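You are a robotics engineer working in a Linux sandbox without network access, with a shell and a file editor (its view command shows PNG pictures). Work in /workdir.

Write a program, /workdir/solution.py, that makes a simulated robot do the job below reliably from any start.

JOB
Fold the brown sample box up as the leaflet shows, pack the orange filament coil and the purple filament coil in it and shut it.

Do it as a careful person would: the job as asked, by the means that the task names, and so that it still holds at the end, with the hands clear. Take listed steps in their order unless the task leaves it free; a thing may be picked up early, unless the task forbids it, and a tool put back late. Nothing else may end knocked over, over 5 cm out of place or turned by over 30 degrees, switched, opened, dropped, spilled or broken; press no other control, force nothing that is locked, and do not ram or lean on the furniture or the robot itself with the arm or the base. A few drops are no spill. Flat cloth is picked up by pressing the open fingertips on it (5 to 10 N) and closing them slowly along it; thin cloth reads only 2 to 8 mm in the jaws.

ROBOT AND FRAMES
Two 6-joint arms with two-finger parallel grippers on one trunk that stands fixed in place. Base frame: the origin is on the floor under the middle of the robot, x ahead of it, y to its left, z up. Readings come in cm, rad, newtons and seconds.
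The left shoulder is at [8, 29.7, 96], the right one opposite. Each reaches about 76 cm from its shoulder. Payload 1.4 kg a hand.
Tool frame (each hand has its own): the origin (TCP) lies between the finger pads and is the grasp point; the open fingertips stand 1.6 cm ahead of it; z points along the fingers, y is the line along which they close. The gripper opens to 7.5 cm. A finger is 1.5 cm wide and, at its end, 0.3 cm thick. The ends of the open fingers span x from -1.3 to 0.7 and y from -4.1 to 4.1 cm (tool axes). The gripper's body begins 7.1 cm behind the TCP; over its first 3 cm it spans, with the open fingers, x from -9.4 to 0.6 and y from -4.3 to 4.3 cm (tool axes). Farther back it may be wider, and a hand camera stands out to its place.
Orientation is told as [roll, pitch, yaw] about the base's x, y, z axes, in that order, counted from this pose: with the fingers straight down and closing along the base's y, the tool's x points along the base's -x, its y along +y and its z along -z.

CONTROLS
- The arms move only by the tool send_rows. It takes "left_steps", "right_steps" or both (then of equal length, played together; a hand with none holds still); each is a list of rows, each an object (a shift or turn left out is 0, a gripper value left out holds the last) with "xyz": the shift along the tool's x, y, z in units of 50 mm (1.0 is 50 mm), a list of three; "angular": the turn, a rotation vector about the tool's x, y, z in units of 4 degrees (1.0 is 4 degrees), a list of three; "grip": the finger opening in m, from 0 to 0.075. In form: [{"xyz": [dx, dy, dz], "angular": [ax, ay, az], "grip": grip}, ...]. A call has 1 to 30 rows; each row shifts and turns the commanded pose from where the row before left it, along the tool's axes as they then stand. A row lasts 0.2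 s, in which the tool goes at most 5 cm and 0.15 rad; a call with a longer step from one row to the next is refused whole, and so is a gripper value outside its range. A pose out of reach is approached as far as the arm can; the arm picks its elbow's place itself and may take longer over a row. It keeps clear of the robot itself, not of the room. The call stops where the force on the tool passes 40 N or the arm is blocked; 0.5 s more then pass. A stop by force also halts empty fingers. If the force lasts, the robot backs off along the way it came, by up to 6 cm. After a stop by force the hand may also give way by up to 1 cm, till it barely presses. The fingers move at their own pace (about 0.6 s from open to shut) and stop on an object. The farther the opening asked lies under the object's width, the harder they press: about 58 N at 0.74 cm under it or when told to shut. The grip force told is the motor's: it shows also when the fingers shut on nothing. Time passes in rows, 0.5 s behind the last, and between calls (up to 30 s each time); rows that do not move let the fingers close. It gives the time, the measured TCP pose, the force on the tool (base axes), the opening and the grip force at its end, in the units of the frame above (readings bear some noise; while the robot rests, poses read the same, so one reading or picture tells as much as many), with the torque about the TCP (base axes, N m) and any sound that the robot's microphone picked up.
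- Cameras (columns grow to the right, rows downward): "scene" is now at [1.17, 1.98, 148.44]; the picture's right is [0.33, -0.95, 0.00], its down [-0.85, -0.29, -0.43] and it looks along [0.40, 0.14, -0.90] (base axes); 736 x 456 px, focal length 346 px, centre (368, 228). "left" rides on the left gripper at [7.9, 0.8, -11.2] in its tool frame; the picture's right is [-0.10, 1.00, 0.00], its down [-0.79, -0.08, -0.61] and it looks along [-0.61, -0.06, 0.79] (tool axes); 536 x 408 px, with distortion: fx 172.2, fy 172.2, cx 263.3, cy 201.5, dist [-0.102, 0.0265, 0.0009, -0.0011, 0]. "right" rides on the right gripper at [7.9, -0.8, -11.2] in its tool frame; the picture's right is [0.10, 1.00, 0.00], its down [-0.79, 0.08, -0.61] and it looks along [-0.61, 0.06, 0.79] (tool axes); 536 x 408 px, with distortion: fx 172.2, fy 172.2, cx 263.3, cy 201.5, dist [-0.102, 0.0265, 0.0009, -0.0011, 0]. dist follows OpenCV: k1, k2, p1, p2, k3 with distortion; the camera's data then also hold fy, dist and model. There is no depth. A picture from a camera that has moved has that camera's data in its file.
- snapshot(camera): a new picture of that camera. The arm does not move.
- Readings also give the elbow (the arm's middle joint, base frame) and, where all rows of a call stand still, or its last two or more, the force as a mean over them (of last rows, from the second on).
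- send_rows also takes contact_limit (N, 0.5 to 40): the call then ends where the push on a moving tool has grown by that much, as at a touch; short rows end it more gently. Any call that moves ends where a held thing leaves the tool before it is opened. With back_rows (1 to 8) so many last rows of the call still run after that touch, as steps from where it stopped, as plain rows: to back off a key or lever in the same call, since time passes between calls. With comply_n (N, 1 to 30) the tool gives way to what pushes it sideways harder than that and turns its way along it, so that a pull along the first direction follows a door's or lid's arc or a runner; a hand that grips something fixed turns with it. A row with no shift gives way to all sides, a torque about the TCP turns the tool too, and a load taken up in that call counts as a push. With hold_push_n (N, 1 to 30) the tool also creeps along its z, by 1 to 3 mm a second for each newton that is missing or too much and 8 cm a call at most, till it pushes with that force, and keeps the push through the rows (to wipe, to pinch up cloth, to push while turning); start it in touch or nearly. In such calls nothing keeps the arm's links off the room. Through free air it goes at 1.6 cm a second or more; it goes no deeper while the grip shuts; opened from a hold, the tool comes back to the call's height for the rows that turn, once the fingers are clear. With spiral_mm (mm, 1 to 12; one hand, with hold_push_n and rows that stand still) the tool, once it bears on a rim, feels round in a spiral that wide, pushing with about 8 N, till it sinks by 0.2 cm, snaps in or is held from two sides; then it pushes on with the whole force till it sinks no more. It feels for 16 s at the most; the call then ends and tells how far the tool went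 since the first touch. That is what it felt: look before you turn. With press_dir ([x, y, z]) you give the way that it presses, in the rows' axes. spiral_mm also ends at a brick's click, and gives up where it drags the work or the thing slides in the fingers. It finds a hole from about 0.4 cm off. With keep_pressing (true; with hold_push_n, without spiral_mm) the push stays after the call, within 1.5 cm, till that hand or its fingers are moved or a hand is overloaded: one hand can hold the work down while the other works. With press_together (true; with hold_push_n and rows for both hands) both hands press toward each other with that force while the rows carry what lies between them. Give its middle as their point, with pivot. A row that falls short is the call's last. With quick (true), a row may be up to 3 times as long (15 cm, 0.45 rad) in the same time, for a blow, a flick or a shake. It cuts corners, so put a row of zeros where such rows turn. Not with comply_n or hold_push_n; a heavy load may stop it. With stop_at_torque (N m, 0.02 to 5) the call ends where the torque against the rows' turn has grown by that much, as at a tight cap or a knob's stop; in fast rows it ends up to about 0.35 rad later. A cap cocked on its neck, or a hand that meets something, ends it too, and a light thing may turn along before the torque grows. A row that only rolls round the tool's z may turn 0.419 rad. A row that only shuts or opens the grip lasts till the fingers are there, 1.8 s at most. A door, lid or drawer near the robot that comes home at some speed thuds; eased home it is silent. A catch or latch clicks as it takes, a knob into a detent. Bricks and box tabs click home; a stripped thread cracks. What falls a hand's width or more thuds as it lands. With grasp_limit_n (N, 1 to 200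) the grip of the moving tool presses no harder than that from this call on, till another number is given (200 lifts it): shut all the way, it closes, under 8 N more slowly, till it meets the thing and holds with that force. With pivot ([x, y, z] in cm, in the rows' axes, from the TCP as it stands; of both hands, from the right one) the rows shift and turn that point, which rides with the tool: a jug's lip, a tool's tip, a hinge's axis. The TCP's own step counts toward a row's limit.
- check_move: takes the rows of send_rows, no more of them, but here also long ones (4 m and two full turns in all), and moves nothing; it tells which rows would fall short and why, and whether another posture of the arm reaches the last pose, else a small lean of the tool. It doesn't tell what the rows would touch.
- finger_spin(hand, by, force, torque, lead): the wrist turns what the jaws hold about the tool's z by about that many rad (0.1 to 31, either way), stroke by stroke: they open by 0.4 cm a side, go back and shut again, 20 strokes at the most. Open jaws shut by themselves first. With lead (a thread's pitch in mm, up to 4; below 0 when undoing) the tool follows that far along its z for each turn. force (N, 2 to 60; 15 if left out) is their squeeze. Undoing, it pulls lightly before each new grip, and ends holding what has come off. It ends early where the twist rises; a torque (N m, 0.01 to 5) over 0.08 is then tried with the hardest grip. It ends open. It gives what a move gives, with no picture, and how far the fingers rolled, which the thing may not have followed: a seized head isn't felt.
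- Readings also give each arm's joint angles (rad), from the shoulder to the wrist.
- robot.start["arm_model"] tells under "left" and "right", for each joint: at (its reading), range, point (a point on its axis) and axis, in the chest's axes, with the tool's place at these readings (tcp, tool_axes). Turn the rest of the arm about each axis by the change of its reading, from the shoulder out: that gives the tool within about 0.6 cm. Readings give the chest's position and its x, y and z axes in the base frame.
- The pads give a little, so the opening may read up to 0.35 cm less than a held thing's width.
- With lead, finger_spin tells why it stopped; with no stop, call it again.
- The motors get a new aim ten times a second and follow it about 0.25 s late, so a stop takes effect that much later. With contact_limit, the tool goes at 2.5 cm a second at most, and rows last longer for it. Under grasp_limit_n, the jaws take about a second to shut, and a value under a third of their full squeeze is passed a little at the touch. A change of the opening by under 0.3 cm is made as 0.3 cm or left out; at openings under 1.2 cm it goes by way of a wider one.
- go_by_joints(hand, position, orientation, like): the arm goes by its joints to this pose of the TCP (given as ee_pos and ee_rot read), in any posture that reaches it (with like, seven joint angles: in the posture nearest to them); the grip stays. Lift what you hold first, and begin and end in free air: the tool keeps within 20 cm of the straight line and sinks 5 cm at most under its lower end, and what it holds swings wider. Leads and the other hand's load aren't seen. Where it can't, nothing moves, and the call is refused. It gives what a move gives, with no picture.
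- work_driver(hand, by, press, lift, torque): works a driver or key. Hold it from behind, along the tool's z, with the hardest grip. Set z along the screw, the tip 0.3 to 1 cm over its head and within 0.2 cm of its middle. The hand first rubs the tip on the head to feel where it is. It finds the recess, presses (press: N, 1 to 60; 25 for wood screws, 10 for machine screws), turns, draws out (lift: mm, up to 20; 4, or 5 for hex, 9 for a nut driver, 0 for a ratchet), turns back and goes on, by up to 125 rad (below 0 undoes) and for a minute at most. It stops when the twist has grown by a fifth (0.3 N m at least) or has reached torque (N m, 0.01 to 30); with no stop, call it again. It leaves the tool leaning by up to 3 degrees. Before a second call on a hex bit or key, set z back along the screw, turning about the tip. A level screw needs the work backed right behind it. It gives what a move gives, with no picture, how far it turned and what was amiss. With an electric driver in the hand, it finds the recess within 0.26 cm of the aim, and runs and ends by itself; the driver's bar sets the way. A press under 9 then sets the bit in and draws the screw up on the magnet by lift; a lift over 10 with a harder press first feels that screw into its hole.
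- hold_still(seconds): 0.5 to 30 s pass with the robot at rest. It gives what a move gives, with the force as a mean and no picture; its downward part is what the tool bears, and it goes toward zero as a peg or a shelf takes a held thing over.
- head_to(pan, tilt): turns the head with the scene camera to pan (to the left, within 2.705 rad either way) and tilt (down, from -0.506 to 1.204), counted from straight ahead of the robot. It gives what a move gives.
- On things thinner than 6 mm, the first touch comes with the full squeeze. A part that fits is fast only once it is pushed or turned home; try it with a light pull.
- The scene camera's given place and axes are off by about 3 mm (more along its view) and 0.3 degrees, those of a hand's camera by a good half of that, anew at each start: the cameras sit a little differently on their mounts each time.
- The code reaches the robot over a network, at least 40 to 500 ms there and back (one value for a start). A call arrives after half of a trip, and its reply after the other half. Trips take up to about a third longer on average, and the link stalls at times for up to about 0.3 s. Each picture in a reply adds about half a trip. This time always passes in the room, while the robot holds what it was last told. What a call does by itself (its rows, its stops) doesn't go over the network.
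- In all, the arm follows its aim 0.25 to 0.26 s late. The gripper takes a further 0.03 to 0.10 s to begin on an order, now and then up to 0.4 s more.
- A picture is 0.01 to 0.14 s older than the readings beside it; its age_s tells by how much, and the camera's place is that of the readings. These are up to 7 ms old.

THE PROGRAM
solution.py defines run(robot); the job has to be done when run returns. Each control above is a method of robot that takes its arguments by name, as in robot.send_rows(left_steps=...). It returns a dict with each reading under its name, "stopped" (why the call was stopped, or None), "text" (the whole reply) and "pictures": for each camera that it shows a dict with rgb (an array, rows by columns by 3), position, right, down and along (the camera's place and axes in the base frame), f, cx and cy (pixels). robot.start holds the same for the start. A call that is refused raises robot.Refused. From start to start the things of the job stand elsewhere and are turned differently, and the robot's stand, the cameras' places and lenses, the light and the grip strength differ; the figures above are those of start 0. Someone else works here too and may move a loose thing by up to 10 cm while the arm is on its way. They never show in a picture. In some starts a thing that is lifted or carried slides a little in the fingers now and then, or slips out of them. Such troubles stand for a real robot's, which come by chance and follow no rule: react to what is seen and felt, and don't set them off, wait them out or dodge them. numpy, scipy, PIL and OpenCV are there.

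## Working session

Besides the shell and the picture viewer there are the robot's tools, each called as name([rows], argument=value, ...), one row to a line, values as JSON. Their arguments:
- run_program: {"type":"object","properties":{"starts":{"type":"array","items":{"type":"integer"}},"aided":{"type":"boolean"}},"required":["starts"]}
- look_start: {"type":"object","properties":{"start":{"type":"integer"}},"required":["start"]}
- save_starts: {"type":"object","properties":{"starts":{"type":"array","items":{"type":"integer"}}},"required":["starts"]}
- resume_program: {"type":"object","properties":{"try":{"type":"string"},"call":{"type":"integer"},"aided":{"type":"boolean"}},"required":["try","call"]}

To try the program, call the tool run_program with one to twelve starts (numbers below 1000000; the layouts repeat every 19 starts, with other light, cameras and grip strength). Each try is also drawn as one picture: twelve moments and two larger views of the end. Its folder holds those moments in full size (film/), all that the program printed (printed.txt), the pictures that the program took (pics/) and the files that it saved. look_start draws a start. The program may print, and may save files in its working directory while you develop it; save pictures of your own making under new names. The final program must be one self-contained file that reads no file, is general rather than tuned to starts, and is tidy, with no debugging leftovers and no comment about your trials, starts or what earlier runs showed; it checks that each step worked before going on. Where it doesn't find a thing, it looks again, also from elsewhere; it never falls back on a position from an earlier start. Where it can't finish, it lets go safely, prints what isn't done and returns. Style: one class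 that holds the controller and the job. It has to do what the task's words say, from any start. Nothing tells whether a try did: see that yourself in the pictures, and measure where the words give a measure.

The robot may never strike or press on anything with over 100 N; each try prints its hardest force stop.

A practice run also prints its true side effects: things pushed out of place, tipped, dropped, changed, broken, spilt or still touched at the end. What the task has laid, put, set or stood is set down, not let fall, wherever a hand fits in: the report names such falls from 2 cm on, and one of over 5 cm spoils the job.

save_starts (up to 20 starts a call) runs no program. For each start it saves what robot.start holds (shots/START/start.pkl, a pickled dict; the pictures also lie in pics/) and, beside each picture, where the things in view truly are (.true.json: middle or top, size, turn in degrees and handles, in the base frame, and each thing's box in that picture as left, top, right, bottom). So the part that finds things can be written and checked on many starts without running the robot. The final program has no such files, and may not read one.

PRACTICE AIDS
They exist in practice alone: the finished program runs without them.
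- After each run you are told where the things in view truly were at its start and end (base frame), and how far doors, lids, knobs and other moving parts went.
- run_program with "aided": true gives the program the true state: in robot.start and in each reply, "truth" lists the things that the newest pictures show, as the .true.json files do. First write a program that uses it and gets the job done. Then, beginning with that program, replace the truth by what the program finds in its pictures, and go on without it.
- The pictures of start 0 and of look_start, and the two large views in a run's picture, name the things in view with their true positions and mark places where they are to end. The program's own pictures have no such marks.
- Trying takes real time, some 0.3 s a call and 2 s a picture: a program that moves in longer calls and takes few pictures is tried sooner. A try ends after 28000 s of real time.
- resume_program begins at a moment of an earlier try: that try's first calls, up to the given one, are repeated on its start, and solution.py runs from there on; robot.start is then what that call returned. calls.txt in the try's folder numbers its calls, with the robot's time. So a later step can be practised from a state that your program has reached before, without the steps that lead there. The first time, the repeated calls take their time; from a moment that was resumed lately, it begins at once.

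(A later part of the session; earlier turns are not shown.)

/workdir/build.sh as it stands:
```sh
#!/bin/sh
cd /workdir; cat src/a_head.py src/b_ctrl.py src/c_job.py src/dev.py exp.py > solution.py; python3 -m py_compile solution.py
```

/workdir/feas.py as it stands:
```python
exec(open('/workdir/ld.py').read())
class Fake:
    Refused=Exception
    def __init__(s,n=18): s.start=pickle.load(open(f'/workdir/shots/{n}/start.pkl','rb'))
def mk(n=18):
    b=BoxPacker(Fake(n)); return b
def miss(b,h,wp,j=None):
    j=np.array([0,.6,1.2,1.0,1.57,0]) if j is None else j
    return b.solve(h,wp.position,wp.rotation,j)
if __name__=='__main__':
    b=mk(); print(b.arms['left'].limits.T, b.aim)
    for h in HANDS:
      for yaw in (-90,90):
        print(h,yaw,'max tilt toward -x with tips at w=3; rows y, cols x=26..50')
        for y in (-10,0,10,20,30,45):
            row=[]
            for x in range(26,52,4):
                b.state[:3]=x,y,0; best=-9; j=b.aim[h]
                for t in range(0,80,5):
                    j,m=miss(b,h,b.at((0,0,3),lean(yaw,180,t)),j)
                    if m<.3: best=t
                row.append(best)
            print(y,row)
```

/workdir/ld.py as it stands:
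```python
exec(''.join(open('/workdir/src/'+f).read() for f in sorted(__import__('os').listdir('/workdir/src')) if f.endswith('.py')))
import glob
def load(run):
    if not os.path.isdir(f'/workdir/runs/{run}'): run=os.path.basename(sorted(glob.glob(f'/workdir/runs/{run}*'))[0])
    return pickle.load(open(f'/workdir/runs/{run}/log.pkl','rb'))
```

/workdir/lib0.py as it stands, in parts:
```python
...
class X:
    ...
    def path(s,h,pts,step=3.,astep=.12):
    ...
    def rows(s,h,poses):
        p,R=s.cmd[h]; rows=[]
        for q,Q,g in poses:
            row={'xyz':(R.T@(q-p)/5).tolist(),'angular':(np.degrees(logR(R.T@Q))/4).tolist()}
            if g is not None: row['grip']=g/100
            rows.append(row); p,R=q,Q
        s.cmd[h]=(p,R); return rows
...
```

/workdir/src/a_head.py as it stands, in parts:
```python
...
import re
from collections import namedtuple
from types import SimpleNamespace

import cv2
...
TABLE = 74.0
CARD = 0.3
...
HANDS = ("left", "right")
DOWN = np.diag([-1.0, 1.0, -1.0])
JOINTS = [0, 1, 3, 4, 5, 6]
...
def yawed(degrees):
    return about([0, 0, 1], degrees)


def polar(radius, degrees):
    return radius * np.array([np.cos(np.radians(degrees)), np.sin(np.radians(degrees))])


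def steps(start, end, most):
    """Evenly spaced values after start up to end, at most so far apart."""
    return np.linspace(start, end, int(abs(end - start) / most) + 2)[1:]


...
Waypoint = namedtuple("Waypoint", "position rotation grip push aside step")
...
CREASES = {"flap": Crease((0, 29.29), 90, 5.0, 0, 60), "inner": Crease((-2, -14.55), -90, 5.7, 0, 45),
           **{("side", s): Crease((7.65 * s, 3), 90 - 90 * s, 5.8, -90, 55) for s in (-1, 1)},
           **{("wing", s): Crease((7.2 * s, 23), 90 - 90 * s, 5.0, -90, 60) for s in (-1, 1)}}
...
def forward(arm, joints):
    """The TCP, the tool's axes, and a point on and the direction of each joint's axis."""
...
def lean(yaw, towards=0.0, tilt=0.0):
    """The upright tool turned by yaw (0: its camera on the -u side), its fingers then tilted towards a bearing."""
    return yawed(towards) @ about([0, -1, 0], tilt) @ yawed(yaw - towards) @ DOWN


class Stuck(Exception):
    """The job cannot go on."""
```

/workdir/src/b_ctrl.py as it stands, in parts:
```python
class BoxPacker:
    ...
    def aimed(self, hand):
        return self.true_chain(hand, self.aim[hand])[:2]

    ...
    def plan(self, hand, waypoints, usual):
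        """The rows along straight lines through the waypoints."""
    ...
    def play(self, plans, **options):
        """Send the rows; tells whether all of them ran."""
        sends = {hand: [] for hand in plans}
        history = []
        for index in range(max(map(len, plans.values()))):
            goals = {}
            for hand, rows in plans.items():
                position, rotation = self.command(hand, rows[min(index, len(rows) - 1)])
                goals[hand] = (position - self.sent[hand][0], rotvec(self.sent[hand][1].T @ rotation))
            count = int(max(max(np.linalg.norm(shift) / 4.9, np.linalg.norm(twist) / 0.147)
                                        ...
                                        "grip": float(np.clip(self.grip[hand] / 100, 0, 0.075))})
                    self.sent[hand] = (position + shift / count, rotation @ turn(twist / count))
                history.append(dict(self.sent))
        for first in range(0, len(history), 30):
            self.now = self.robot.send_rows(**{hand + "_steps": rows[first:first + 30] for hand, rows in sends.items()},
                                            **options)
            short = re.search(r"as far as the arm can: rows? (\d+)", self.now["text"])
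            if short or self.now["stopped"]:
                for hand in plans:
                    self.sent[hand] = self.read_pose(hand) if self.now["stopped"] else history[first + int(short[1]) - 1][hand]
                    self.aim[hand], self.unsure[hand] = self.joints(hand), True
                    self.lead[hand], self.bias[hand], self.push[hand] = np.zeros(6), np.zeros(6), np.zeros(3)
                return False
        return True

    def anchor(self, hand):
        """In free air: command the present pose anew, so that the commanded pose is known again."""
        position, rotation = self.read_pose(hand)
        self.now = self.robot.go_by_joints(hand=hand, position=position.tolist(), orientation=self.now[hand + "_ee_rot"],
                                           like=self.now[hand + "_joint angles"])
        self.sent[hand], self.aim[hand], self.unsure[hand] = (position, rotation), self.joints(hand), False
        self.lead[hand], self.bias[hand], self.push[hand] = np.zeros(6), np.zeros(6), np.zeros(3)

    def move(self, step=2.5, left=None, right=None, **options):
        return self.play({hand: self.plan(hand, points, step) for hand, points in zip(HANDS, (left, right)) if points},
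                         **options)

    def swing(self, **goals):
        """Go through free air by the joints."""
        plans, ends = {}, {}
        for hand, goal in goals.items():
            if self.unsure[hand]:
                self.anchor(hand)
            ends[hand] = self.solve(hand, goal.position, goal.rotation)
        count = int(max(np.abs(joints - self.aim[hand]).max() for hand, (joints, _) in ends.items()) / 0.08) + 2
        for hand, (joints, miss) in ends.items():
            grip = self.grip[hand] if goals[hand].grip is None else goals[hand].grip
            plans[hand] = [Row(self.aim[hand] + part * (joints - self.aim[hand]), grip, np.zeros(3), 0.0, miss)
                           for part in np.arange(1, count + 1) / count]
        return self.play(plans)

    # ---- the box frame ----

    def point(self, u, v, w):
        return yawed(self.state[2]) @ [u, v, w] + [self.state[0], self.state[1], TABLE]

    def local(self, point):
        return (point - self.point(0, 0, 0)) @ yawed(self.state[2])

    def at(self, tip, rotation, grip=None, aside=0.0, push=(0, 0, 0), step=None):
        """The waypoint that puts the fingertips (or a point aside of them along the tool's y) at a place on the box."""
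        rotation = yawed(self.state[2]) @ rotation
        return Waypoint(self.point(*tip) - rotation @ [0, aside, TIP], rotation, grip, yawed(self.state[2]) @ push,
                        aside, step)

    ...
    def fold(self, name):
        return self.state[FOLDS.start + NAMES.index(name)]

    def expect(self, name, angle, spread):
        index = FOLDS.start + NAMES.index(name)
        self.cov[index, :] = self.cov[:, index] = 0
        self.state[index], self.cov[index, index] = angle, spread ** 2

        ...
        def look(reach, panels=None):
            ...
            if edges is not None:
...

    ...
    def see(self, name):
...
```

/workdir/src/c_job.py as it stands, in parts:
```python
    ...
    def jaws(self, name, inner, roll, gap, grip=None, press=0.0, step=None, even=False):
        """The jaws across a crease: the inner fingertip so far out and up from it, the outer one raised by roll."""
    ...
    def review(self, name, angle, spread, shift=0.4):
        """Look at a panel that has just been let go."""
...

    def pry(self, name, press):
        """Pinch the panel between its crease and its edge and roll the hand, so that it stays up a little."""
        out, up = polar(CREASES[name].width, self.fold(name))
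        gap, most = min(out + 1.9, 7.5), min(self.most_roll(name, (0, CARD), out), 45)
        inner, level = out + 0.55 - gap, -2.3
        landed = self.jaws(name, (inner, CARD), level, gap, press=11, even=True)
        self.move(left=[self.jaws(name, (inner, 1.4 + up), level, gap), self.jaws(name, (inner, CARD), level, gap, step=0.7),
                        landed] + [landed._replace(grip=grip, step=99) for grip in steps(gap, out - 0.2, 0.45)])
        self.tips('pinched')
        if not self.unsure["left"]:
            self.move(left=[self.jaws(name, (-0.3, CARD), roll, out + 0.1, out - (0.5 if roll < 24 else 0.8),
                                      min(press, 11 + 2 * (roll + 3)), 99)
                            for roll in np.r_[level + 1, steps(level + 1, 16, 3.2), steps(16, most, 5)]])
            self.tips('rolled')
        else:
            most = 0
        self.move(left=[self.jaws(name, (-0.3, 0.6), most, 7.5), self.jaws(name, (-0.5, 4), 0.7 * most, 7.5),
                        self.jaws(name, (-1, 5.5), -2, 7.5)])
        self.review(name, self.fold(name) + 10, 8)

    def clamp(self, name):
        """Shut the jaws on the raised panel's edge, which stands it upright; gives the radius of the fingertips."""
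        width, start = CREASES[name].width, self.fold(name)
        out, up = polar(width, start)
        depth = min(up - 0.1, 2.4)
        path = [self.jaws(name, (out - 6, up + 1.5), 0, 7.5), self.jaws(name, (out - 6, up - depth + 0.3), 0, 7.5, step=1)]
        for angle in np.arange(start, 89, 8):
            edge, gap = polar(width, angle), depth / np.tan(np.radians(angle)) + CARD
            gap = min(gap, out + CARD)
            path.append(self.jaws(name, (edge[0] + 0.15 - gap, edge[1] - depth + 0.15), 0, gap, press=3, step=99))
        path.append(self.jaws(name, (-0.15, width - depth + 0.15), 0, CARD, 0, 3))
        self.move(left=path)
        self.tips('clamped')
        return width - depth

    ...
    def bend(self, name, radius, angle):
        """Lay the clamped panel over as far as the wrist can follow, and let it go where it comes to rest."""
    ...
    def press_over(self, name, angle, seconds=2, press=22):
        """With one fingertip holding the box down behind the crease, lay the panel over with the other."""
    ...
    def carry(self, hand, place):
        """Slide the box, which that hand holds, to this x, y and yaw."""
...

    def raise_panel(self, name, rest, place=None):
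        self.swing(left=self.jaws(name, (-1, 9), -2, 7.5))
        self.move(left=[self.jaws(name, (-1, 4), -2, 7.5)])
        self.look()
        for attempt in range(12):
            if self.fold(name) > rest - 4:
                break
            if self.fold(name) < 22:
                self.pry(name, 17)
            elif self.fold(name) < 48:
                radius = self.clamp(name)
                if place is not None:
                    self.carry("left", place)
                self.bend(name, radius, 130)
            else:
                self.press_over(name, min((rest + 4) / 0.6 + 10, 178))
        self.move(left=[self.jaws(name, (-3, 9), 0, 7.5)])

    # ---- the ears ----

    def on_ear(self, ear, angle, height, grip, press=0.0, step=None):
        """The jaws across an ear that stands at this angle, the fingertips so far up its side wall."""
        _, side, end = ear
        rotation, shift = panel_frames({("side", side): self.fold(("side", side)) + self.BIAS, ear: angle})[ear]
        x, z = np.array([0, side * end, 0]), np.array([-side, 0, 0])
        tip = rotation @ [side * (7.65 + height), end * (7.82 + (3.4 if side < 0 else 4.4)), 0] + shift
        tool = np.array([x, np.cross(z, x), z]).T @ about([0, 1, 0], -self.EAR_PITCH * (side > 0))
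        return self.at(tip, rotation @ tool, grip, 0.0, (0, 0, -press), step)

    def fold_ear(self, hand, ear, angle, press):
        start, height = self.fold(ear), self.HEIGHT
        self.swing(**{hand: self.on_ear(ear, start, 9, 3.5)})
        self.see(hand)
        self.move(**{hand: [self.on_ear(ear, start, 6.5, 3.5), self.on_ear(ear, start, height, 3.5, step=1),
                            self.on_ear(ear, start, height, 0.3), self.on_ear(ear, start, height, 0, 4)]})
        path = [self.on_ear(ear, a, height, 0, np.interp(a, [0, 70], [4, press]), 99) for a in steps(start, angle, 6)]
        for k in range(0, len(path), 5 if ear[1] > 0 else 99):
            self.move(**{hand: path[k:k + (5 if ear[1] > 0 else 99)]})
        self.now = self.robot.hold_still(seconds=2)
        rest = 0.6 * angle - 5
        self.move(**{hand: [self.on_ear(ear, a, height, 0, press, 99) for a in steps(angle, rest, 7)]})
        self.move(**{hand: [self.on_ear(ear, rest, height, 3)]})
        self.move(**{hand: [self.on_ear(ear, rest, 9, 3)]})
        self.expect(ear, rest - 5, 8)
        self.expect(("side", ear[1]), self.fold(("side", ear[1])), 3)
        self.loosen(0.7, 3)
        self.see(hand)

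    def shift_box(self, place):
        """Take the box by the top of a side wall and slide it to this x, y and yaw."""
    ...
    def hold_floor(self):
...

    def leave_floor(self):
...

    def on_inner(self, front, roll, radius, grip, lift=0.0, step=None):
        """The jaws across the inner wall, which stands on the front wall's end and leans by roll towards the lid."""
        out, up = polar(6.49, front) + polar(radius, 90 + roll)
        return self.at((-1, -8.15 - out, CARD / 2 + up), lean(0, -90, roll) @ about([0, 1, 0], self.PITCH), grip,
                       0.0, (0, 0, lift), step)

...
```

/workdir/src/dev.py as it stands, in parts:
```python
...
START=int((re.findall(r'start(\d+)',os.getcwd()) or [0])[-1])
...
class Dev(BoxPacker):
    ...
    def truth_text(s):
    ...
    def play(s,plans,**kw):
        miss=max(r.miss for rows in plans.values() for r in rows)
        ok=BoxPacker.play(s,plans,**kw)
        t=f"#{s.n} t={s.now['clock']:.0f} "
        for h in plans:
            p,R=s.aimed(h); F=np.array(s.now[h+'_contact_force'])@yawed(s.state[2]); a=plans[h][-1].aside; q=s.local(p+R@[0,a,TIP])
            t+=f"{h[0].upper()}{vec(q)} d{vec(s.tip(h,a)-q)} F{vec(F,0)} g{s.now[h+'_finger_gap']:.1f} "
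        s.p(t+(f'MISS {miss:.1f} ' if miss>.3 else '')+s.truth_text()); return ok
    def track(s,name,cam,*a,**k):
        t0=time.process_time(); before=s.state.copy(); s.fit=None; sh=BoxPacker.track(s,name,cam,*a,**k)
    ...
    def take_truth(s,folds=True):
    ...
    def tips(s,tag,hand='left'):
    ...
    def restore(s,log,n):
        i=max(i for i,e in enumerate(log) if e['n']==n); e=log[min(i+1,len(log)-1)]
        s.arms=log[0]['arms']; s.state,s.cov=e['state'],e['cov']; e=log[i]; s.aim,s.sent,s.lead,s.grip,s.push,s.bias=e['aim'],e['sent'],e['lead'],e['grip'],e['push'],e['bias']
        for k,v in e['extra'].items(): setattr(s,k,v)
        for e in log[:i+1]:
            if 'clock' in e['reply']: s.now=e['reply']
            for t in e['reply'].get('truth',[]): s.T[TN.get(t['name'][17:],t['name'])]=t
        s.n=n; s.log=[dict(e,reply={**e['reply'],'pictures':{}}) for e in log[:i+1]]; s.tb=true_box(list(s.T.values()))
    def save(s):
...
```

```bash
cd /workdir; python3 - <<'E'
from ld import *
np.set_printoptions(precision=3,suppress=True,linewidth=200)
for run in ('022_start69','022_start31','022_start50'):
    log=load(run); arms=log[0]['arms']; h='right'
    print(run,[(e['n'],e['kw']['hand'][0]) for e in log if e['call']=='go_by_joints'],[(e['n'],e['reply']['text'][:0]+('stop' if e['reply'].get('stopped') else 'oor')) for e in log if e['call']=='send_rows' and (e['reply']['stopped'] or 'as far as' in e['reply']['text'])])
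    for e in log[:6]+log[100:103]:
        r=e['reply']
        if 'clock' in r: print(e['n'],e['call'],np.array(r[h+'_ee_pos']),e['sent'][h][0],np.array(r[h+'_joint angles'])[JOINTS]-e['aim'][h],e['lead'][h])
    e=log[2]; r=e['reply']; Rm=Rotation.from_euler('xyz',r[h+'_ee_rot']).as_matrix()@DOWN; pm=np.array(r[h+'_ee_pos']); ps,Rs=e['sent'][h]
    for e in log:
        if e['call']=='send_rows' and 'right_steps' in e['kw'] and e['n']>10:
            p,R=e['sent'][h]; p2=pm+Rm@Rs.T@(p-ps); print('pred offset',e['n'],p2-p,'obs',forward(arms[h],np.array(e['reply'][h+'_joint angles'])[JOINTS])[0]-forward(arms[h],e['aim'][h])[0]); break
E
```

```text
022_start69 [(1, 'r'), (3, 'l'), (24, 'l')] [(19, 'oor'), (20, 'stop')]
0 start [ 34.32 -19.2   95.46] [ 34.32 -19.2   95.46] [0. 0. 0. 0. 0. 0.] [0. 0. 0. 0. 0. 0.]
1 go_by_joints [ 34.33 -19.2   95.46] [ 34.32 -19.2   95.46] [ 0.     0.     0.    -0.002  0.     0.   ] [0. 0. 0. 0. 0. 0.]
2 send_rows [ 24.15 -30.02  97.85] [ 23.377 -30.485  97.737] [ 0.003 -0.006 -0.004  0.022  0.002  0.001] [-1. -1.  1.  1.  1. -1.]
3 go_by_joints [ 24.11 -30.07  97.84] [ 23.377 -30.485  97.737] [ 0.002 -0.006 -0.002  0.022  0.002 -0.006] [-1. -1.  1.  1.  1. -1.]
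4 send_rows [ 24.09 -30.1   97.82] [ 23.377 -30.485  97.737] [ 0.002 -0.006 -0.002  0.022  0.002 -0.006] [-1. -1.  1.  1.  1. -1.]
100 send_rows [ 23.92 -30.14  97.74] [ 23.377 -30.485  97.737] [-0.    -0.009  0.005  0.022  0.003 -0.008] [-1. -1.  1.  1.  1. -1.]
101 hold_still [ 23.92 -30.14  97.74] [ 23.377 -30.485  97.737] [-0.    -0.009  0.005  0.022  0.003 -0.008] [-1. -1.  1.  1.  1. -1.]
102 send_rows [ 23.92 -30.14  97.74] [ 23.377 -30.485  97.737] [-0.    -0.009  0.005  0.022  0.003 -0.008] [-1. -1.  1.  1.  1. -1.]
pred offset 186 [1.211 0.433 0.57 ] obs [0.672 0.488 0.033]
022_start31 [(1, 'r'), (3, 'l'), (138, 'l')] [(136, 'stop')]
0 start [ 31.38 -53.85  95.63] [ 31.38 -53.85  95.63] [0. 0. 0. 0. 0. 0.] [0. 0. 0. 0. 0. 0.]
1 go_by_joints [ 31.37 -53.86  95.63] [ 31.38 -53.85  95.63] [0. 0. 0. 0. 0. 0.] [0. 0. 0. 0. 0. 0.]
2 send_rows [ 24.14 -29.95  97.89] [ 23.412 -29.742  97.741] [ 0.002 -0.002 -0.006  0.026 -0.007 -0.011] [ 1.    -1.     1.     1.    -0.398  1.   ]
3 go_by_joints [ 24.   -29.86  97.8 ] [ 23.412 -29.742  97.741] [ 0.002 -0.004  0.001  0.026 -0.007  0.006] [ 1.    -1.     1.     1.    -0.398  1.   ]
4 send_rows [ 23.99 -29.85  97.79] [ 23.412 -29.742  97.741] [ 0.002 -0.004  0.001  0.026 -0.007  0.006] [ 1.    -1.     1.     1.    -0.398  1.   ]
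100 send_rows [ 23.61 -29.68  97.77] [ 23.412 -29.742  97.741] [ 0.009 -0.014  0.011  0.031 -0.009  0.015] [ 1.    -1.     1.     1.    -0.398  1.   ]
102 send_rows [ 23.6  -29.67  97.77] [ 23.412 -29.742  97.741] [ 0.009 -0.014  0.011  0.031 -0.009  0.015] [ 1.    -1.     1.     1.    -0.398  1.   ]
pred offset 193 [0.394 0.089 0.332] obs [-0.109  0.43   0.032]
022_start50 [(1, 'r'), (3, 'l'), (22, 'l'), (116, 'l'), (144, 'l')] [(20, 'stop'), (113, 'stop'), (142, 'stop')]
0 start [ 34.41 -19.06  95.47] [ 34.41 -19.06  95.47] [0. 0. 0. 0. 0. 0.] [0. 0. 0. 0. 0. 0.]
1 go_by_joints [ 34.42 -19.06  95.47] [ 34.41 -19.06  95.47] [-0.002  0.     0.     0.     0.     0.   ] [0. 0. 0. 0. 0. 0.]
2 send_rows [ 24.07 -30.13  97.65] [ 23.375 -30.486  97.737] [-0.003 -0.001  0.001  0.019  0.003 -0.001] [-1. -1.  1.  1.  1. -1.]
3 go_by_joints [ 24.01 -30.18  97.62] [ 23.375 -30.486  97.737] [-0.003 -0.003  0.005  0.019  0.003 -0.011] [-1. -1.  1.  1.  1. -1.]
4 send_rows [ 23.98 -30.19  97.61] [ 23.375 -30.486  97.737] [-0.003 -0.003  0.005  0.019  0.003 -0.011] [-1. -1.  1.  1.  1. -1.]
100 send_rows [ 23.8  -30.27  97.49] [ 23.375 -30.486  97.737] [-0.008 -0.007  0.012  0.019  0.003 -0.013] [-1. -1.  1.  1.  1. -1.]
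102 send_rows [ 23.8  -30.28  97.49] [ 23.375 -30.486  97.737] [-0.008 -0.007  0.012  0.019  0.003 -0.013] [-1. -1.  1.  1.  1. -1.]
pred offset 194 [1.082 0.314 0.298] obs [ 0.476  0.128 -0.465]
```

```bash
cd /workdir; python3 tr.py 022_start69 8 60 s; echo; python3 tr.py 022_start31 133 138 s; echo;  python3 tr.py 022_start50 17 22 s;  python3 tr.py 022_start50 110 116 s; python3 tr.py 022_start50 139 144 s
```

```text
#8 L(-10.2,2.7,8.8) d(-0.2,0,-0.2) F(-4,2,-0) g7.5
#9 L(-6.6,3.0,4.0) d(-0.8,0.5,-0.2) F(0,0,1) g7.5
#11 L(-10.3,3.0,0.2) d(-0.4,0.1,0.1) F(-2,-1,21) g5.9
pinched (-13.6,3.1,0.2) (-7.7,3.0,0.3) grip 11.9 T (0.05,-0.57,0)
#12 L(-7.3,3.0,0.3) d(0.2,-0.1,0.1) F(-6,0,22) g5.3 Sn=49
rolled (-11.1,3.0,4.2) (-7.3,2.9,0.5) grip 15.2 T (0.05,-0.46,-0.08)
#13 L(-6.7,3.0,5.5) d(-0.4,0.1,-0.2) F(4,0,-1) g7.5 Sn=20 box(35.7,14.3,-5.6)
#15 L(-10.0,3.0,0.2) d(-0.5,0,0.1) F(-1,0,19) g5.5
pinched (-13.2,3.0,0.2) (-7.8,3.0,0.3) grip 7.6 T (0.05,-0.45,0.02)
#16 L(-7.3,3.0,0.3) d(0.3,-0.2,-0.1) F(-5,0,22) g5.0 Sn=70
rolled (-10.8,2.9,3.8) (-7.2,2.8,0.4) grip 17.5 T (0.06,-0.42,-0.10)
#17 L(-6.7,3.0,5.5) d(-0.3,0,-0.1) F(3,-1,0) g7.5 Sn=33 box(35.0,14.6,-6.0)
TEXT left hand OOR: row 7 (row 7: the arm would meet the robot's body; short by 0.4 cm and 0.0 rad)
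#19 L(-10.7,2.9,1.2) d(0,0,0) F(1,-1,5) g3.6
clamped (-12.7,2.9,1.2) (-9.0,2.9,1.2) grip 10.8 T (-0.02,-0.32,-0.08)
TEXT stopped in row 2 (left hand): the force on the tool passed its limit at 40 N (the readings are from after the stop); CMD=MEAS
#20 L(-10.1,2.3,3.4) d(0,0,0) F(4,-2,1) g0.2 Sn=84 box(35.6,14.6,-4.2)
#21 L(-5.3,3.0,2.6) d(-0.4,0.3,0.1) F(-1,0,8) g0.2 Sn=130 box(37.3,16.3,-0.2)
clamp rolled (-5.9,3.3,2.9) (-5.8,3.3,2.7) grip 50.3 T (0.32,-0.15,-0.05)
#23 L(-4.3,3.0,7.0) d(-1.0,0,-0.4) F(-1,-1,-2) g7.5 Sn=73 box(35.4,16.8,-0.9)
#26 L(-2.6,3.0,0.4) d(0.1,-0.1,-0.1) F(-6,0,27) g4.3 Sn=117
anchored behind 5.0 roll 35 radius 2.9 (-6.0,2.9,2.7) (-2.5,2.9,0.3) grip 0.0 T (0.08,-0.44,0)
#27 L(-3.8,3.0,0.7) d(-1.4,0.1,0.1) F(2,-2,24) g2.4 Sn=136 EnF=-4 EnB=-4
pressed (-6.3,3.1,1.2) (-4.0,3.1,0.5) grip 8.2 T (0.07,0.48,-0.22)
#29 L(-2.6,3.0,7.3) d(0.2,-0.2,0.1) F(-1,1,-3) g7.5 Sn=77 EnF=0 EnB=0 box(35.8,16.9,-0.9)
#31 L(-2.1,3.0,0.4) d(0.3,0,-0.1) F(-5,1,27) g4.6 Sn=113
anchored behind 5.5 roll 35 radius 3.1 (-5.7,3.0,3.0) (-1.9,3.0,0.4) grip 0.0 T (0.07,-0.51,0.03)
#32 L(-3.5,3.0,0.8) d(-1.0,0,0.1) F(2,-2,22) g2.6 Sn=137 EnF=-6 EnB=-6
pressed (-5.7,3.0,1.2) (-3.2,3.0,0.5) grip 3.4 T (0.02,0.40,-0.17)
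#34 L(-2.2,3.0,7.3) d(0.3,-0.1,0.3) F(1,1,-2) g7.5 Sn=80 EnF=0 EnB=0
#36 L(-1.9,3.0,0.4) d(0.2,0,-0.1) F(-5,0,27) g4.9 Sn=112
anchored behind 5.7 roll 35 radius 3.3 (-5.8,3.0,3.1) (-1.7,3.0,0.3) grip 0.0 T (0.05,-0.49,0)
#37 L(-3.3,3.0,0.8) d(-1.1,0,0.1) F(2,-1,24) g2.7 Sn=138 EnF=-7 EnB=-7
pressed (-5.7,3.1,1.2) (-3.1,3.0,0.5) grip 4.7 T (0.05,0.35,-0.13)
#39 L(-1.9,3.0,7.3) d(0.3,-0.1,0.1) F(0,2,-2) g7.5 Sn=81 EnF=0 EnB=0
#41 L(-1.8,3.0,0.4) d(0.3,0,-0.1) F(-5,0,27) g4.9 Sn=114
anchored behind 5.8 roll 35 radius 3.3 (-5.7,3.0,3.1) (-1.6,3.0,0.4) grip 0.0 T (0.07,-0.56,0.01)
#42 L(-3.2,3.0,0.8) d(-1.1,0.1,0.1) F(1,-1,22) g2.7 Sn=138 EnF=-8 EnB=-8
pressed (-5.6,3.1,1.2) (-3.0,3.1,0.5) grip 3.9 T (0,0.44,-0.17)
#44 L(-1.9,3.0,7.3) d(0.1,0.1,-0.1) F(0,1,-2) g7.5 Sn=81 EnF=0 EnB=0
#46 L(-1.7,3.0,0.4) d(0.2,0.1,-0.1) F(-6,0,27) g5.0 Sn=112
anchored behind 5.9 roll 35 radius 3.4 (-5.7,3.1,3.2) (-1.5,3.1,0.3) grip 0.0 T (0.06,-0.52,-0.05)
#47 L(-3.1,3.0,0.8) d(-1.1,0.1,0.1) F(2,0,23) g2.7 Sn=138 EnF=-8 EnB=-8
pressed (-5.5,3.1,1.2) (-2.9,3.1,0.5) grip 3.6 T (-0.01,0.43,-0.16)
#49 L(-1.8,3.0,7.3) d(0.1,0.1,0) F(0,0,-1) g7.5 Sn=82 EnF=0 EnB=0
#51 L(-1.7,3.0,0.4) d(0.3,0.1,-0.1) F(-5,0,27) g5.0 Sn=113
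anchored behind 5.9 roll 35 radius 3.4 (-5.6,3.1,3.2) (-1.4,3.1,0.4) grip 0.0 T (0.06,-0.52,-0.07)
#52 L(-3.1,3.0,0.8) d(-1.1,0.1,0) F(2,-2,24) g2.7 Sn=138 EnF=-8 EnB=-8
pressed (-5.6,3.2,1.2) (-2.9,3.2,0.5) grip 4.5 T (-0.01,0.45,-0.14)
#54 L(-1.7,3.0,7.3) d(0,0.1,-0.1) F(0,0,-3) g7.5 Sn=82 EnF=0 EnB=0
#56 L(-1.7,3.0,0.4) d(0.3,0.1,-0.1) F(-6,0,27) g5.0 Sn=113
anchored behind 5.9 roll 35 radius 3.4 (-5.7,3.1,3.2) (-1.5,3.1,0.4) grip 0.1 T (0.06,-0.50,-0.02)
#57 L(-3.1,3.0,0.8) d(-1.1,0.1,0.1) F(1,0,24) g2.8 Sn=139 EnF=-9 EnB=-9
pressed (-5.6,3.2,1.2) (-2.9,3.2,0.5) grip 4.4 T (0.03,0.46,-0.12)
#59 L(-1.7,3.0,7.3) d(0.4,0,0.1) F(1,2,-3) g7.5 Sn=82 EnF=0 EnB=0

#133 L(-2.0,-17.3,8.9) d(0,0.5,0.3) F(-6,5,-1) g7.5
#134 L(-2.0,-13.6,4.0) d(0,0.2,-0.1) F(1,0,1) g7.5
#135 see l 0.61 err(-0.1,0.0,0.1) EnF:0/-7 EnB:0/-7
TEXT stopped in row 11 (left hand): the force on the tool passed its limit at 40 N (the readings are from after the stop); CMD=MEAS
#136 L(-1.5,-17.5,0.5) d(0,0,0) F(1,0,3) g6.0
pinched (-1.5,-20.5,0.4) (-1.5,-14.6,0.6) grip 5.2 T (0.09,-0.04,-0.02)
#137 L(-2.0,-13.6,5.5) d(-0.2,0.2,-0.5) F(0,0,-4) g7.5

#17 L(-6.7,3.0,5.5) d(-0.2,0,-0.1) F(3,-1,-1) g7.5 Sn=19
#19 L(-10.0,3.0,0.2) d(-0.5,0,0) F(-1,-2,21) g5.6
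pinched (-13.3,3.0,0.1) (-7.7,3.0,0.2) grip 13.0 T (0.04,-0.49,-0.05)
TEXT stopped in row 13 (left hand): the held thing left the tool; CMD=MEAS
#20 L(-7.2,2.9,0.5) d(0,0,0) F(0,-1,3) g4.8 Sn=71
rolled (-10.9,2.9,4.1) (-7.4,2.9,0.7) grip 6.9 T (0.04,-0.20,-0.03)
#21 L(-6.7,3.0,5.5) d(-0.2,-0.1,-0.6) F(4,-2,-1) g7.5 Sn=33 box(36.0,14.5,-4.9)
#110 L(1.7,3.0,7.3) d(-0.2,-0.4,0) F(0,0,-2) g7.5 Sf=84 EfF=0 EfB=0
#112 L(1.7,3.0,0.4) d(-1.2,0,-0.5) F(6,2,17) g5.1 Sf=125
anchored behind 6.0 roll 35 radius 3.4 (0.5,3.0,-0.1) (4.8,3.0,2.6) grip 0.1 T (0.10,0.29,-0.21)
TEXT stopped in row 5 (left hand): the force on the tool passed its limit at 40 N (the readings are from after the stop); CMD=MEAS
#113 L(3.3,2.7,1.6) d(0,0,0) F(1,-1,2) g4.0 Sf=134
pressed (1.6,2.7,0.6) (5.1,2.7,2.6) grip 0.6 T (-0.01,0.01,0.04)
#115 L(1.7,3.0,7.3) d(-0.5,0,-0.6) F(0,-1,-3) g7.5 Sf=84 box(36.8,15.7,-2.0)
#139 L(-2.0,-13.6,5.5) d(0.1,-0.5,0.1) F(-5,5,0) g7.5 top=0 inner=16
#141 L(-2.0,-16.9,0.2) d(0.5,-0.5,0) F(2,-2,16) g5.5
pinched (-1.4,-20.2,0) (-1.5,-14.7,0.2) grip 7.3 T (0.42,0.14,-0.04)
TEXT stopped in row 10 (left hand): the held thing left the tool; CMD=MEAS
#142 L(-1.6,-14.5,0.7) d(0,0,0) F(-1,1,4) g4.6 top=4 inner=45
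rolled (-1.6,-19.1,2.9) (-1.6,-15.0,0.9) grip 9.8 T (0.24,-0.10,-0.07)
#143 L(-2.0,-13.6,5.5) d(0.2,-0.2,-0.3) F(-5,5,1) g7.5 top=0 inner=20
```

```bash
cd /workdir; python3 - <<'E'
import re
a=open('src/a_head.py').read()
a=a.replace('''class Stuck(Exception):''','''class Halted(Exception):
    """A move ended before its last row."""


class Stuck(Exception):''')
a=a.replace("from collections import namedtuple\n","from collections import namedtuple\nfrom contextlib import suppress\n")
open('src/a_head.py','w').write(a)
b=open('src/b_ctrl.py').read()
b=b.replace('''        """Send the rows; tells whether all of them ran."""''','''        """Send the rows."""''')
b=b.replace('''                for hand in plans:
                    self.sent[hand] = self.read_pose''','''                for hand in HANDS if self.now["stopped"] else plans:
                    self.sent[hand] = self.read_pose''')
b=b.replace('''                return False
        return True
''','''                    self.grip[hand] = min(self.now[hand + "_finger_gap"], 7.5) if hand in plans else self.grip[hand]
                raise Halted(self.now["stopped"] or "out of reach")
''')
b=b.replace('''        return self.play({hand: self.plan(hand, points, step) for hand, points in zip(HANDS, (left, right)) if points},
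                         **options)''','''        self.play({hand: self.plan(hand, points, step) for hand, points in zip(HANDS, (left, right)) if points}, **options)''')
b=b.replace("        return self.play(plans)\n",'''        self.play(plans)

    def back_off(self, hand, grip):
        """After a halt: open so wide and go up into free air."""
        for _ in range(3):
            position, rotation = self.aimed(hand)
            rise = np.array([0, 0, max(TABLE + 12 - position[2], 1.5)])
            with suppress(Halted):
                self.move(**{hand: [Waypoint(position + part * rise, rotation, grip, np.zeros(3), 0.0, 1.5)
                                    for part in (0.05, 0.1, 1)]})
                break
        self.anchor(hand)
''')
open('src/b_ctrl.py','w').write(b)
d=open('src/dev.py').read()
d=d.replace("        ok=BoxPacker.play(s,plans,**kw)\n","        try: BoxPacker.play(s,plans,**kw); ok=None\n        except Halted as e: ok=e\n")
d=d.replace("+s.truth_text()); return ok","+s.truth_text())\n        if ok: raise ok")
d=d.replace("        s.n=n; s.log=","        s.unsure={h:False for h in HANDS}; s.n=n; s.log=")
open('src/dev.py','w').write(d)

c=open('src/c_job.py').read()
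i=c.index("        self.tips('pinched')"); j=c.index("    def clamp(self")
c=c[:i]+'''        self.tips('pinched')
        with suppress(Halted):
            self.move(left=[self.jaws(name, (-0.3, CARD), roll, out + 0.1, out - (0.5 if roll < 24 else 0.8),
                                      min(press, 11 + 2 * (roll + 3)), 99)
                            for roll in np.r_[level + 1, steps(level + 1, 16, 3.2), steps(16, most, 5)]])
        self.tips('rolled')
        outward = yawed(self.state[2] + CREASES[name].bearing)[:, 0]
        roll = np.degrees(np.arcsin(self.aimed("left")[1][:, 2] @ outward))
        self.move(left=[self.jaws(name, (-0.3, 0.6), roll, 7.5), self.jaws(name, (-0.5, 4), 0.7 * roll, 7.5),
                        self.jaws(name, (-1, 5.5), -2, 7.5)])
        self.review(name, self.fold(name) + 10, 8)

'''+c[j:]
i=c.index("    def raise_panel"); j=c.index("    # ---- the ears")
c=c[:i]+'''    def raise_panel(self, name, rest, place=None):
        self.swing(left=self.jaws(name, (-1, 9), -2, 7.5))
        self.move(left=[self.jaws(name, (-1, 4), -2, 7.5)])
        self.look()
        presses = 0
        for attempt in range(10):
            if self.fold(name) > rest - 4 or presses == 2:
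                break
            try:
                if self.fold(name) < 22:
                    self.pry(name, 17)
                elif self.fold(name) < 48:
                    radius = self.clamp(name)
                    if place is not None:
                        self.carry("left", place)
                    self.bend(name, radius, min(130, (rest + 5) / 0.6))
                else:
                    self.press_over(name, min((rest + 4) / 0.6 + 10, 178))
                    presses += 1
            except Halted:
                self.back_off("left", 7.5)
                self.review(name, self.fold(name) + 10, 12, 0.8)
        self.move(left=[self.jaws(name, (-3, 9), 0, 7.5)])

'''+c[j:]
c=c.replace("self.BIAS","5").replace("self.EAR_PITCH","20").replace("self.HEIGHT","3.9")
c=c.replace('''        path = [self.on_ear(ear, a, height, 0, np.interp(a, [0, 70], [4, press]), 99) for a in steps(start, angle, 6)]
        for k in range(0, len(path), 5 if ear[1] > 0 else 99):
            self.move(**{hand: path[k:k + (5 if ear[1] > 0 else 99)]})
''','''        self.move(**{hand: [self.on_ear(ear, a, height, 0, np.interp(a, [0, 70], [4, press]), 99)
                            for a in steps(start, angle, 6)]})
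''')
c=c.replace('''        self.move(**{hand: [self.on_ear(ear, a, height, 0, press, 99) for a in steps(angle, rest, 7)]})
        self.move(**{hand: [self.on_ear(ear, rest, height, 3)]})
        self.move(**{hand: [self.on_ear(ear, rest, 9, 3)]})
''','''        self.move(**{hand: [self.on_ear(ear, a, height, 0, press, 99) for a in steps(angle, rest, 7)]
                     + [self.on_ear(ear, rest, height, 3), self.on_ear(ear, rest, 9, 3)]})
''')
i=c.index("    def on_inner")
c=c[:i]+'''    def pusher(self, radius, angle, roll, push=0.0, step=None):
        """The shut fingertips so far from the front wall's crease, at this angle over the table."""
        out, up = polar(radius, angle)
        along = polar(push, 90 - angle)
        return self.at((0, -8.15 - out, CARD / 2 + up), lean(0, 90, roll), 0, 0.0, (0, *along), step)

    def scoop_front(self):
        """Get under the inner wall's raised edge and lift the front wall by it, so that it stays up a little."""
        edge = polar(6.49, self.fold("front")) + polar(5.61, self.fold("front") + self.fold("inner"))
        self.move(right=[self.at((0, -10.5 - edge[0], 4), lean(0, 90, 42)), self.pusher(edge[0] + 2, 2.5, 42, step=1.2),
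                         self.pusher(edge[0] - 1.3, 3.5, 42, step=0.8)])
        self.tips('under', 'right')
        self.move(right=[self.pusher(np.interp(a, [4, 25], [edge[0] - 1.3, 8.8]), a, np.interp(a, [4, 40], [42, 55]),
                                     min(a / 8, 2.5), 99) for a in steps(4, 76, 4)])
        self.now = self.robot.hold_still(seconds=1)
        self.move(right=[self.pusher(8.8, 50, 55, step=1.2), self.pusher(14, 35, 55), self.pusher(15, 30, 55)])

    def straddle(self, outer, span, grip=None, push=(0, 0), step=None):
        """One fingertip outside the front wall at (v, w), the other so far from it towards the lid and up."""
        gap = np.hypot(*span)
        point = self.at((0, *outer), lean(0, 90, np.degrees(np.arctan2(span[1], span[0]))),
                        gap if grip is None else grip, -gap / 2, (0, *push), step)
        return point._replace(aside=0.0)

    def folding(self, angle, radius, push):
        """The outer fingertip holds the front wall upright; the other has laid the inner wall over by this angle."""
        top = np.interp(angle, self.TOP, [0, 90])
        tip = [-8.15, 5.96] + polar(0.68, 90 - top) + polar(radius, 90 - angle) + polar(CARD / 2, 180 - angle)
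        outer = np.array([-8.45, min(tip[1], 4.6)])
        return self.straddle(outer, tip - outer, None, push, 0.5)

    def lock_front(self):
        self.move(right=[self.straddle((-19, 2.2), polar(0.3, 55))])
        for outer, gap, push in (((-13.5, 2.3), 0.3, 1), ((-12, 3), 2, 2), ((-10.3, 4), 4.5, 3), ((-8.9, 4.6), 6, 3)):
            self.move(right=[self.straddle(outer, polar(gap, 58), None, (push, 0), 0.8)])
        for angle, push in ((35, (3, -1)), (55, (3, -3)), (75, (2, -5)), (95, (2, -6)), (110, (2, -9)), (125, (2, -13)), (138, (2, -18)),
                            (150, (2, -20)), (163, (2, -18)), (178, (2, -12))):
            self.move(right=[self.folding(angle, self.RADIUS, push)])
        self.move(right=[self.straddle((-8.35, 1.9), (1, 0), 0, (0, -8))])
        self.now = self.robot.hold_still(seconds=1)
        self.p(self.now['right_finger_gap'], self.now['right_grip_force'], self.truth_text())
        self.move(right=[self.straddle((-9.0, 2.3), (3, 0))])
        self.move(right=[self.straddle((-9.0, 9), (3, 0))])
'''
open('src/c_job.py','w').write(c)
E
cat > exp.py <<'E'
def calib(d):
    for k in range(2):
        d.swing(left=d.at((-3,12+3*k,10-4*k),lean(-10-40*k,-30,15+20*k),0)); d.see('left')
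def experiment(d):
    rest,d.TOP,d.RADIUS={16:(25,(60,160),4.3),35:(25,(60,160),4.7),54:(48,(110,180),4.3),73:(70,(120,180),4.3)}[START]
    d.take_truth(); d.swing(right=d.at((-8,-45,22),lean(0),0)); calib(d)
    d.raise_panel(('side',-1),86,(38,16,0))
    d.raise_panel(('side',1),86)
    d.raise_panel('inner',rest)
    for ear in (('ear',1,1),('ear',-1,1),('ear',-1,-1)): d.fold_ear('left',ear,148,9)
    d.shift_box((38,9,0))
    d.swing(left=d.at((0,16,14),lean(0),0))
    for k in range(2):
        d.swing(right=d.at((-3,-18-3*k,12-3*k),lean(30+30*k,60,10+15*k),7.5)); d.see('right')
    d.fold_ear('right',('ear',1,-1),148,9)
    d.swing(right=d.at((0,-22,8),lean(0,90,42),0)); d.see('right')
    d.hold_floor(); d.scoop_front()
    d.expect('front',32,6); d.expect('inner',d.fold('inner'),5); d.see('right')
    d.lock_front(); d.leave_floor()
    d.see('right'); d.see('scene')
E
./build.sh; python3 - <<'E'
exec(open('/workdir/feas.py').read())
b=mk(16); b.TOP=(60,160)
for box in ((38,9,0),(38,7,0),(42,9,0),(38,14,0)):
    b.state[:3]=box; j=None; out=[]
    for wp in [b.on_ear(('ear',1,-1),0,3.9,0)][:0]+[b.pusher(13,2.5,42),b.pusher(8.8,40,55),b.pusher(8.8,76,55),b.straddle((-19,2.2),polar(.3,55))]+[b.folding(a,4.7,(0,0)) for a in (35,55,75,110,150,178)]:
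        j,m=miss(b,'right',wp,j); out.append(round(m,1))
    b.expect(('side',1),83,1)
    for a in (0,70,148):
        j,m=miss(b,'right',b.on_ear(('ear',1,-1),a,3.9,0),j); out.append(round(m,1))
    print(box,out,[round(b.folding(a,4.7,(0,0)).grip,1) for a in (35,55,75,110,150,178)])
E
```

```text
[[-2.58 -1.54  0.03 -1.54  0.03 -2.06]
 [ 3.02  2.06  3.05  1.54  3.11  2.06]] {'left': array([0.36, 0.35, 1.53, 1.26, 1.57, 0.35]), 'right': array([-0.64,  0.41,  1.44,  1.28,  1.58, -0.62])}
left -90 max tilt toward -x with tips at w=3; rows y, cols x=26..50
-10 [20, 10, 0, -9, -9, -9, -9]
0 [40, 30, 25, 15, 10, 0, -9]
10 [45, 40, 35, 25, 20, 15, 5]
20 [50, 45, 40, 30, 25, 20, 15]
30 [55, 45, 40, 35, 30, 20, 15]
45 [55, 45, 40, 35, 25, 20, 15]
left 90 max tilt toward -x with tips at w=3; rows y, cols x=26..50
-10 [-9, -9, -9, -9, -9, -9, -9]
0 [-9, -9, -9, -9, -9, -9, -9]
10 [50, 45, 40, 30, 25, 20, 15]
20 [55, 45, 40, 35, 30, 20, 15]
30 [55, 45, 40, 35, 30, 20, 15]
45 [50, 45, 35, 30, 25, 15, 10]
right -90 max tilt toward -x with tips at w=3; rows y, cols x=26..50
-10 [50, 45, 40, 30, 25, 20, 15]
0 [-9, -9, -9, -9, -9, -9, -9]
10 [-9, -9, -9, -9, -9, -9, -9]
20 [-9, -9, -9, -9, -9, -9, -9]
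30 [-9, -9, -9, -9, -9, -9, -9]
45 [-9, -9, -9, -9, -9, -9, -9]
right 90 max tilt toward -x with tips at w=3; rows y, cols x=26..50
-10 [45, 40, 35, 25, 20, 15, 5]
0 [40, 30, 25, 15, 10, 0, -9]
10 [20, 10, 0, -9, -9, -9, -9]
20 [-9, -9, -9, -9, -9, -9, -9]
30 [-9, -9, -9, -9, -9, -9, -9]
45 [-9, -9, -9, -9, -9, -9, -9]
(38, 9, 0) [np.float64(0.0), np.float64(0.0), np.float64(0.0), np.float64(0.0), np.float64(0.0), np.float64(0.0), np.float64(0.0), np.float64(0.0), np.float64(0.0), np.float64(0.0), np.float64(0.0), np.float64(0.0), np.float64(0.1)] [np.float64(6.6), np.float64(6.3), np.float64(6.0), np.float64(5.3), np.float64(3.5), np.float64(1.3)]
(38, 7, 0) [np.float64(0.0), np.float64(0.0), np.float64(0.0), np.float64(0.0), np.float64(0.0), np.float64(0.0), np.float64(0.0), np.float64(0.0), np.float64(0.0), np.float64(0.0), np.float64(0.0), np.float64(0.0), np.float64(0.0)] [np.float64(6.6), np.float64(6.3), np.float64(6.0), np.float64(5.3), np.float64(3.5), np.float64(1.3)]
(42, 9, 0) [np.float64(0.0), np.float64(0.0), np.float64(0.0), np.float64(0.0), np.float64(0.0), np.float64(0.0), np.float64(0.0), np.float64(0.0), np.float64(0.0), np.float64(0.0), np.float64(0.0), np.float64(0.0), np.float64(2.8)] [np.float64(6.6), np.float64(6.3), np.float64(6.0), np.float64(5.3), np.float64(3.5), np.float64(1.3)]
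(38, 14, 0) [np.float64(0.0), np.float64(0.0), np.float64(0.0), np.float64(0.0), np.float64(0.0), np.float64(0.0), np.float64(0.0), np.float64(0.0), np.float64(0.0), np.float64(0.0), np.float64(0.0), np.float64(0.0), np.float64(3.0)] [np.float64(6.6), np.float64(6.3), np.float64(6.0), np.float64(5.3), np.float64(3.5), np.float64(1.3)]
```

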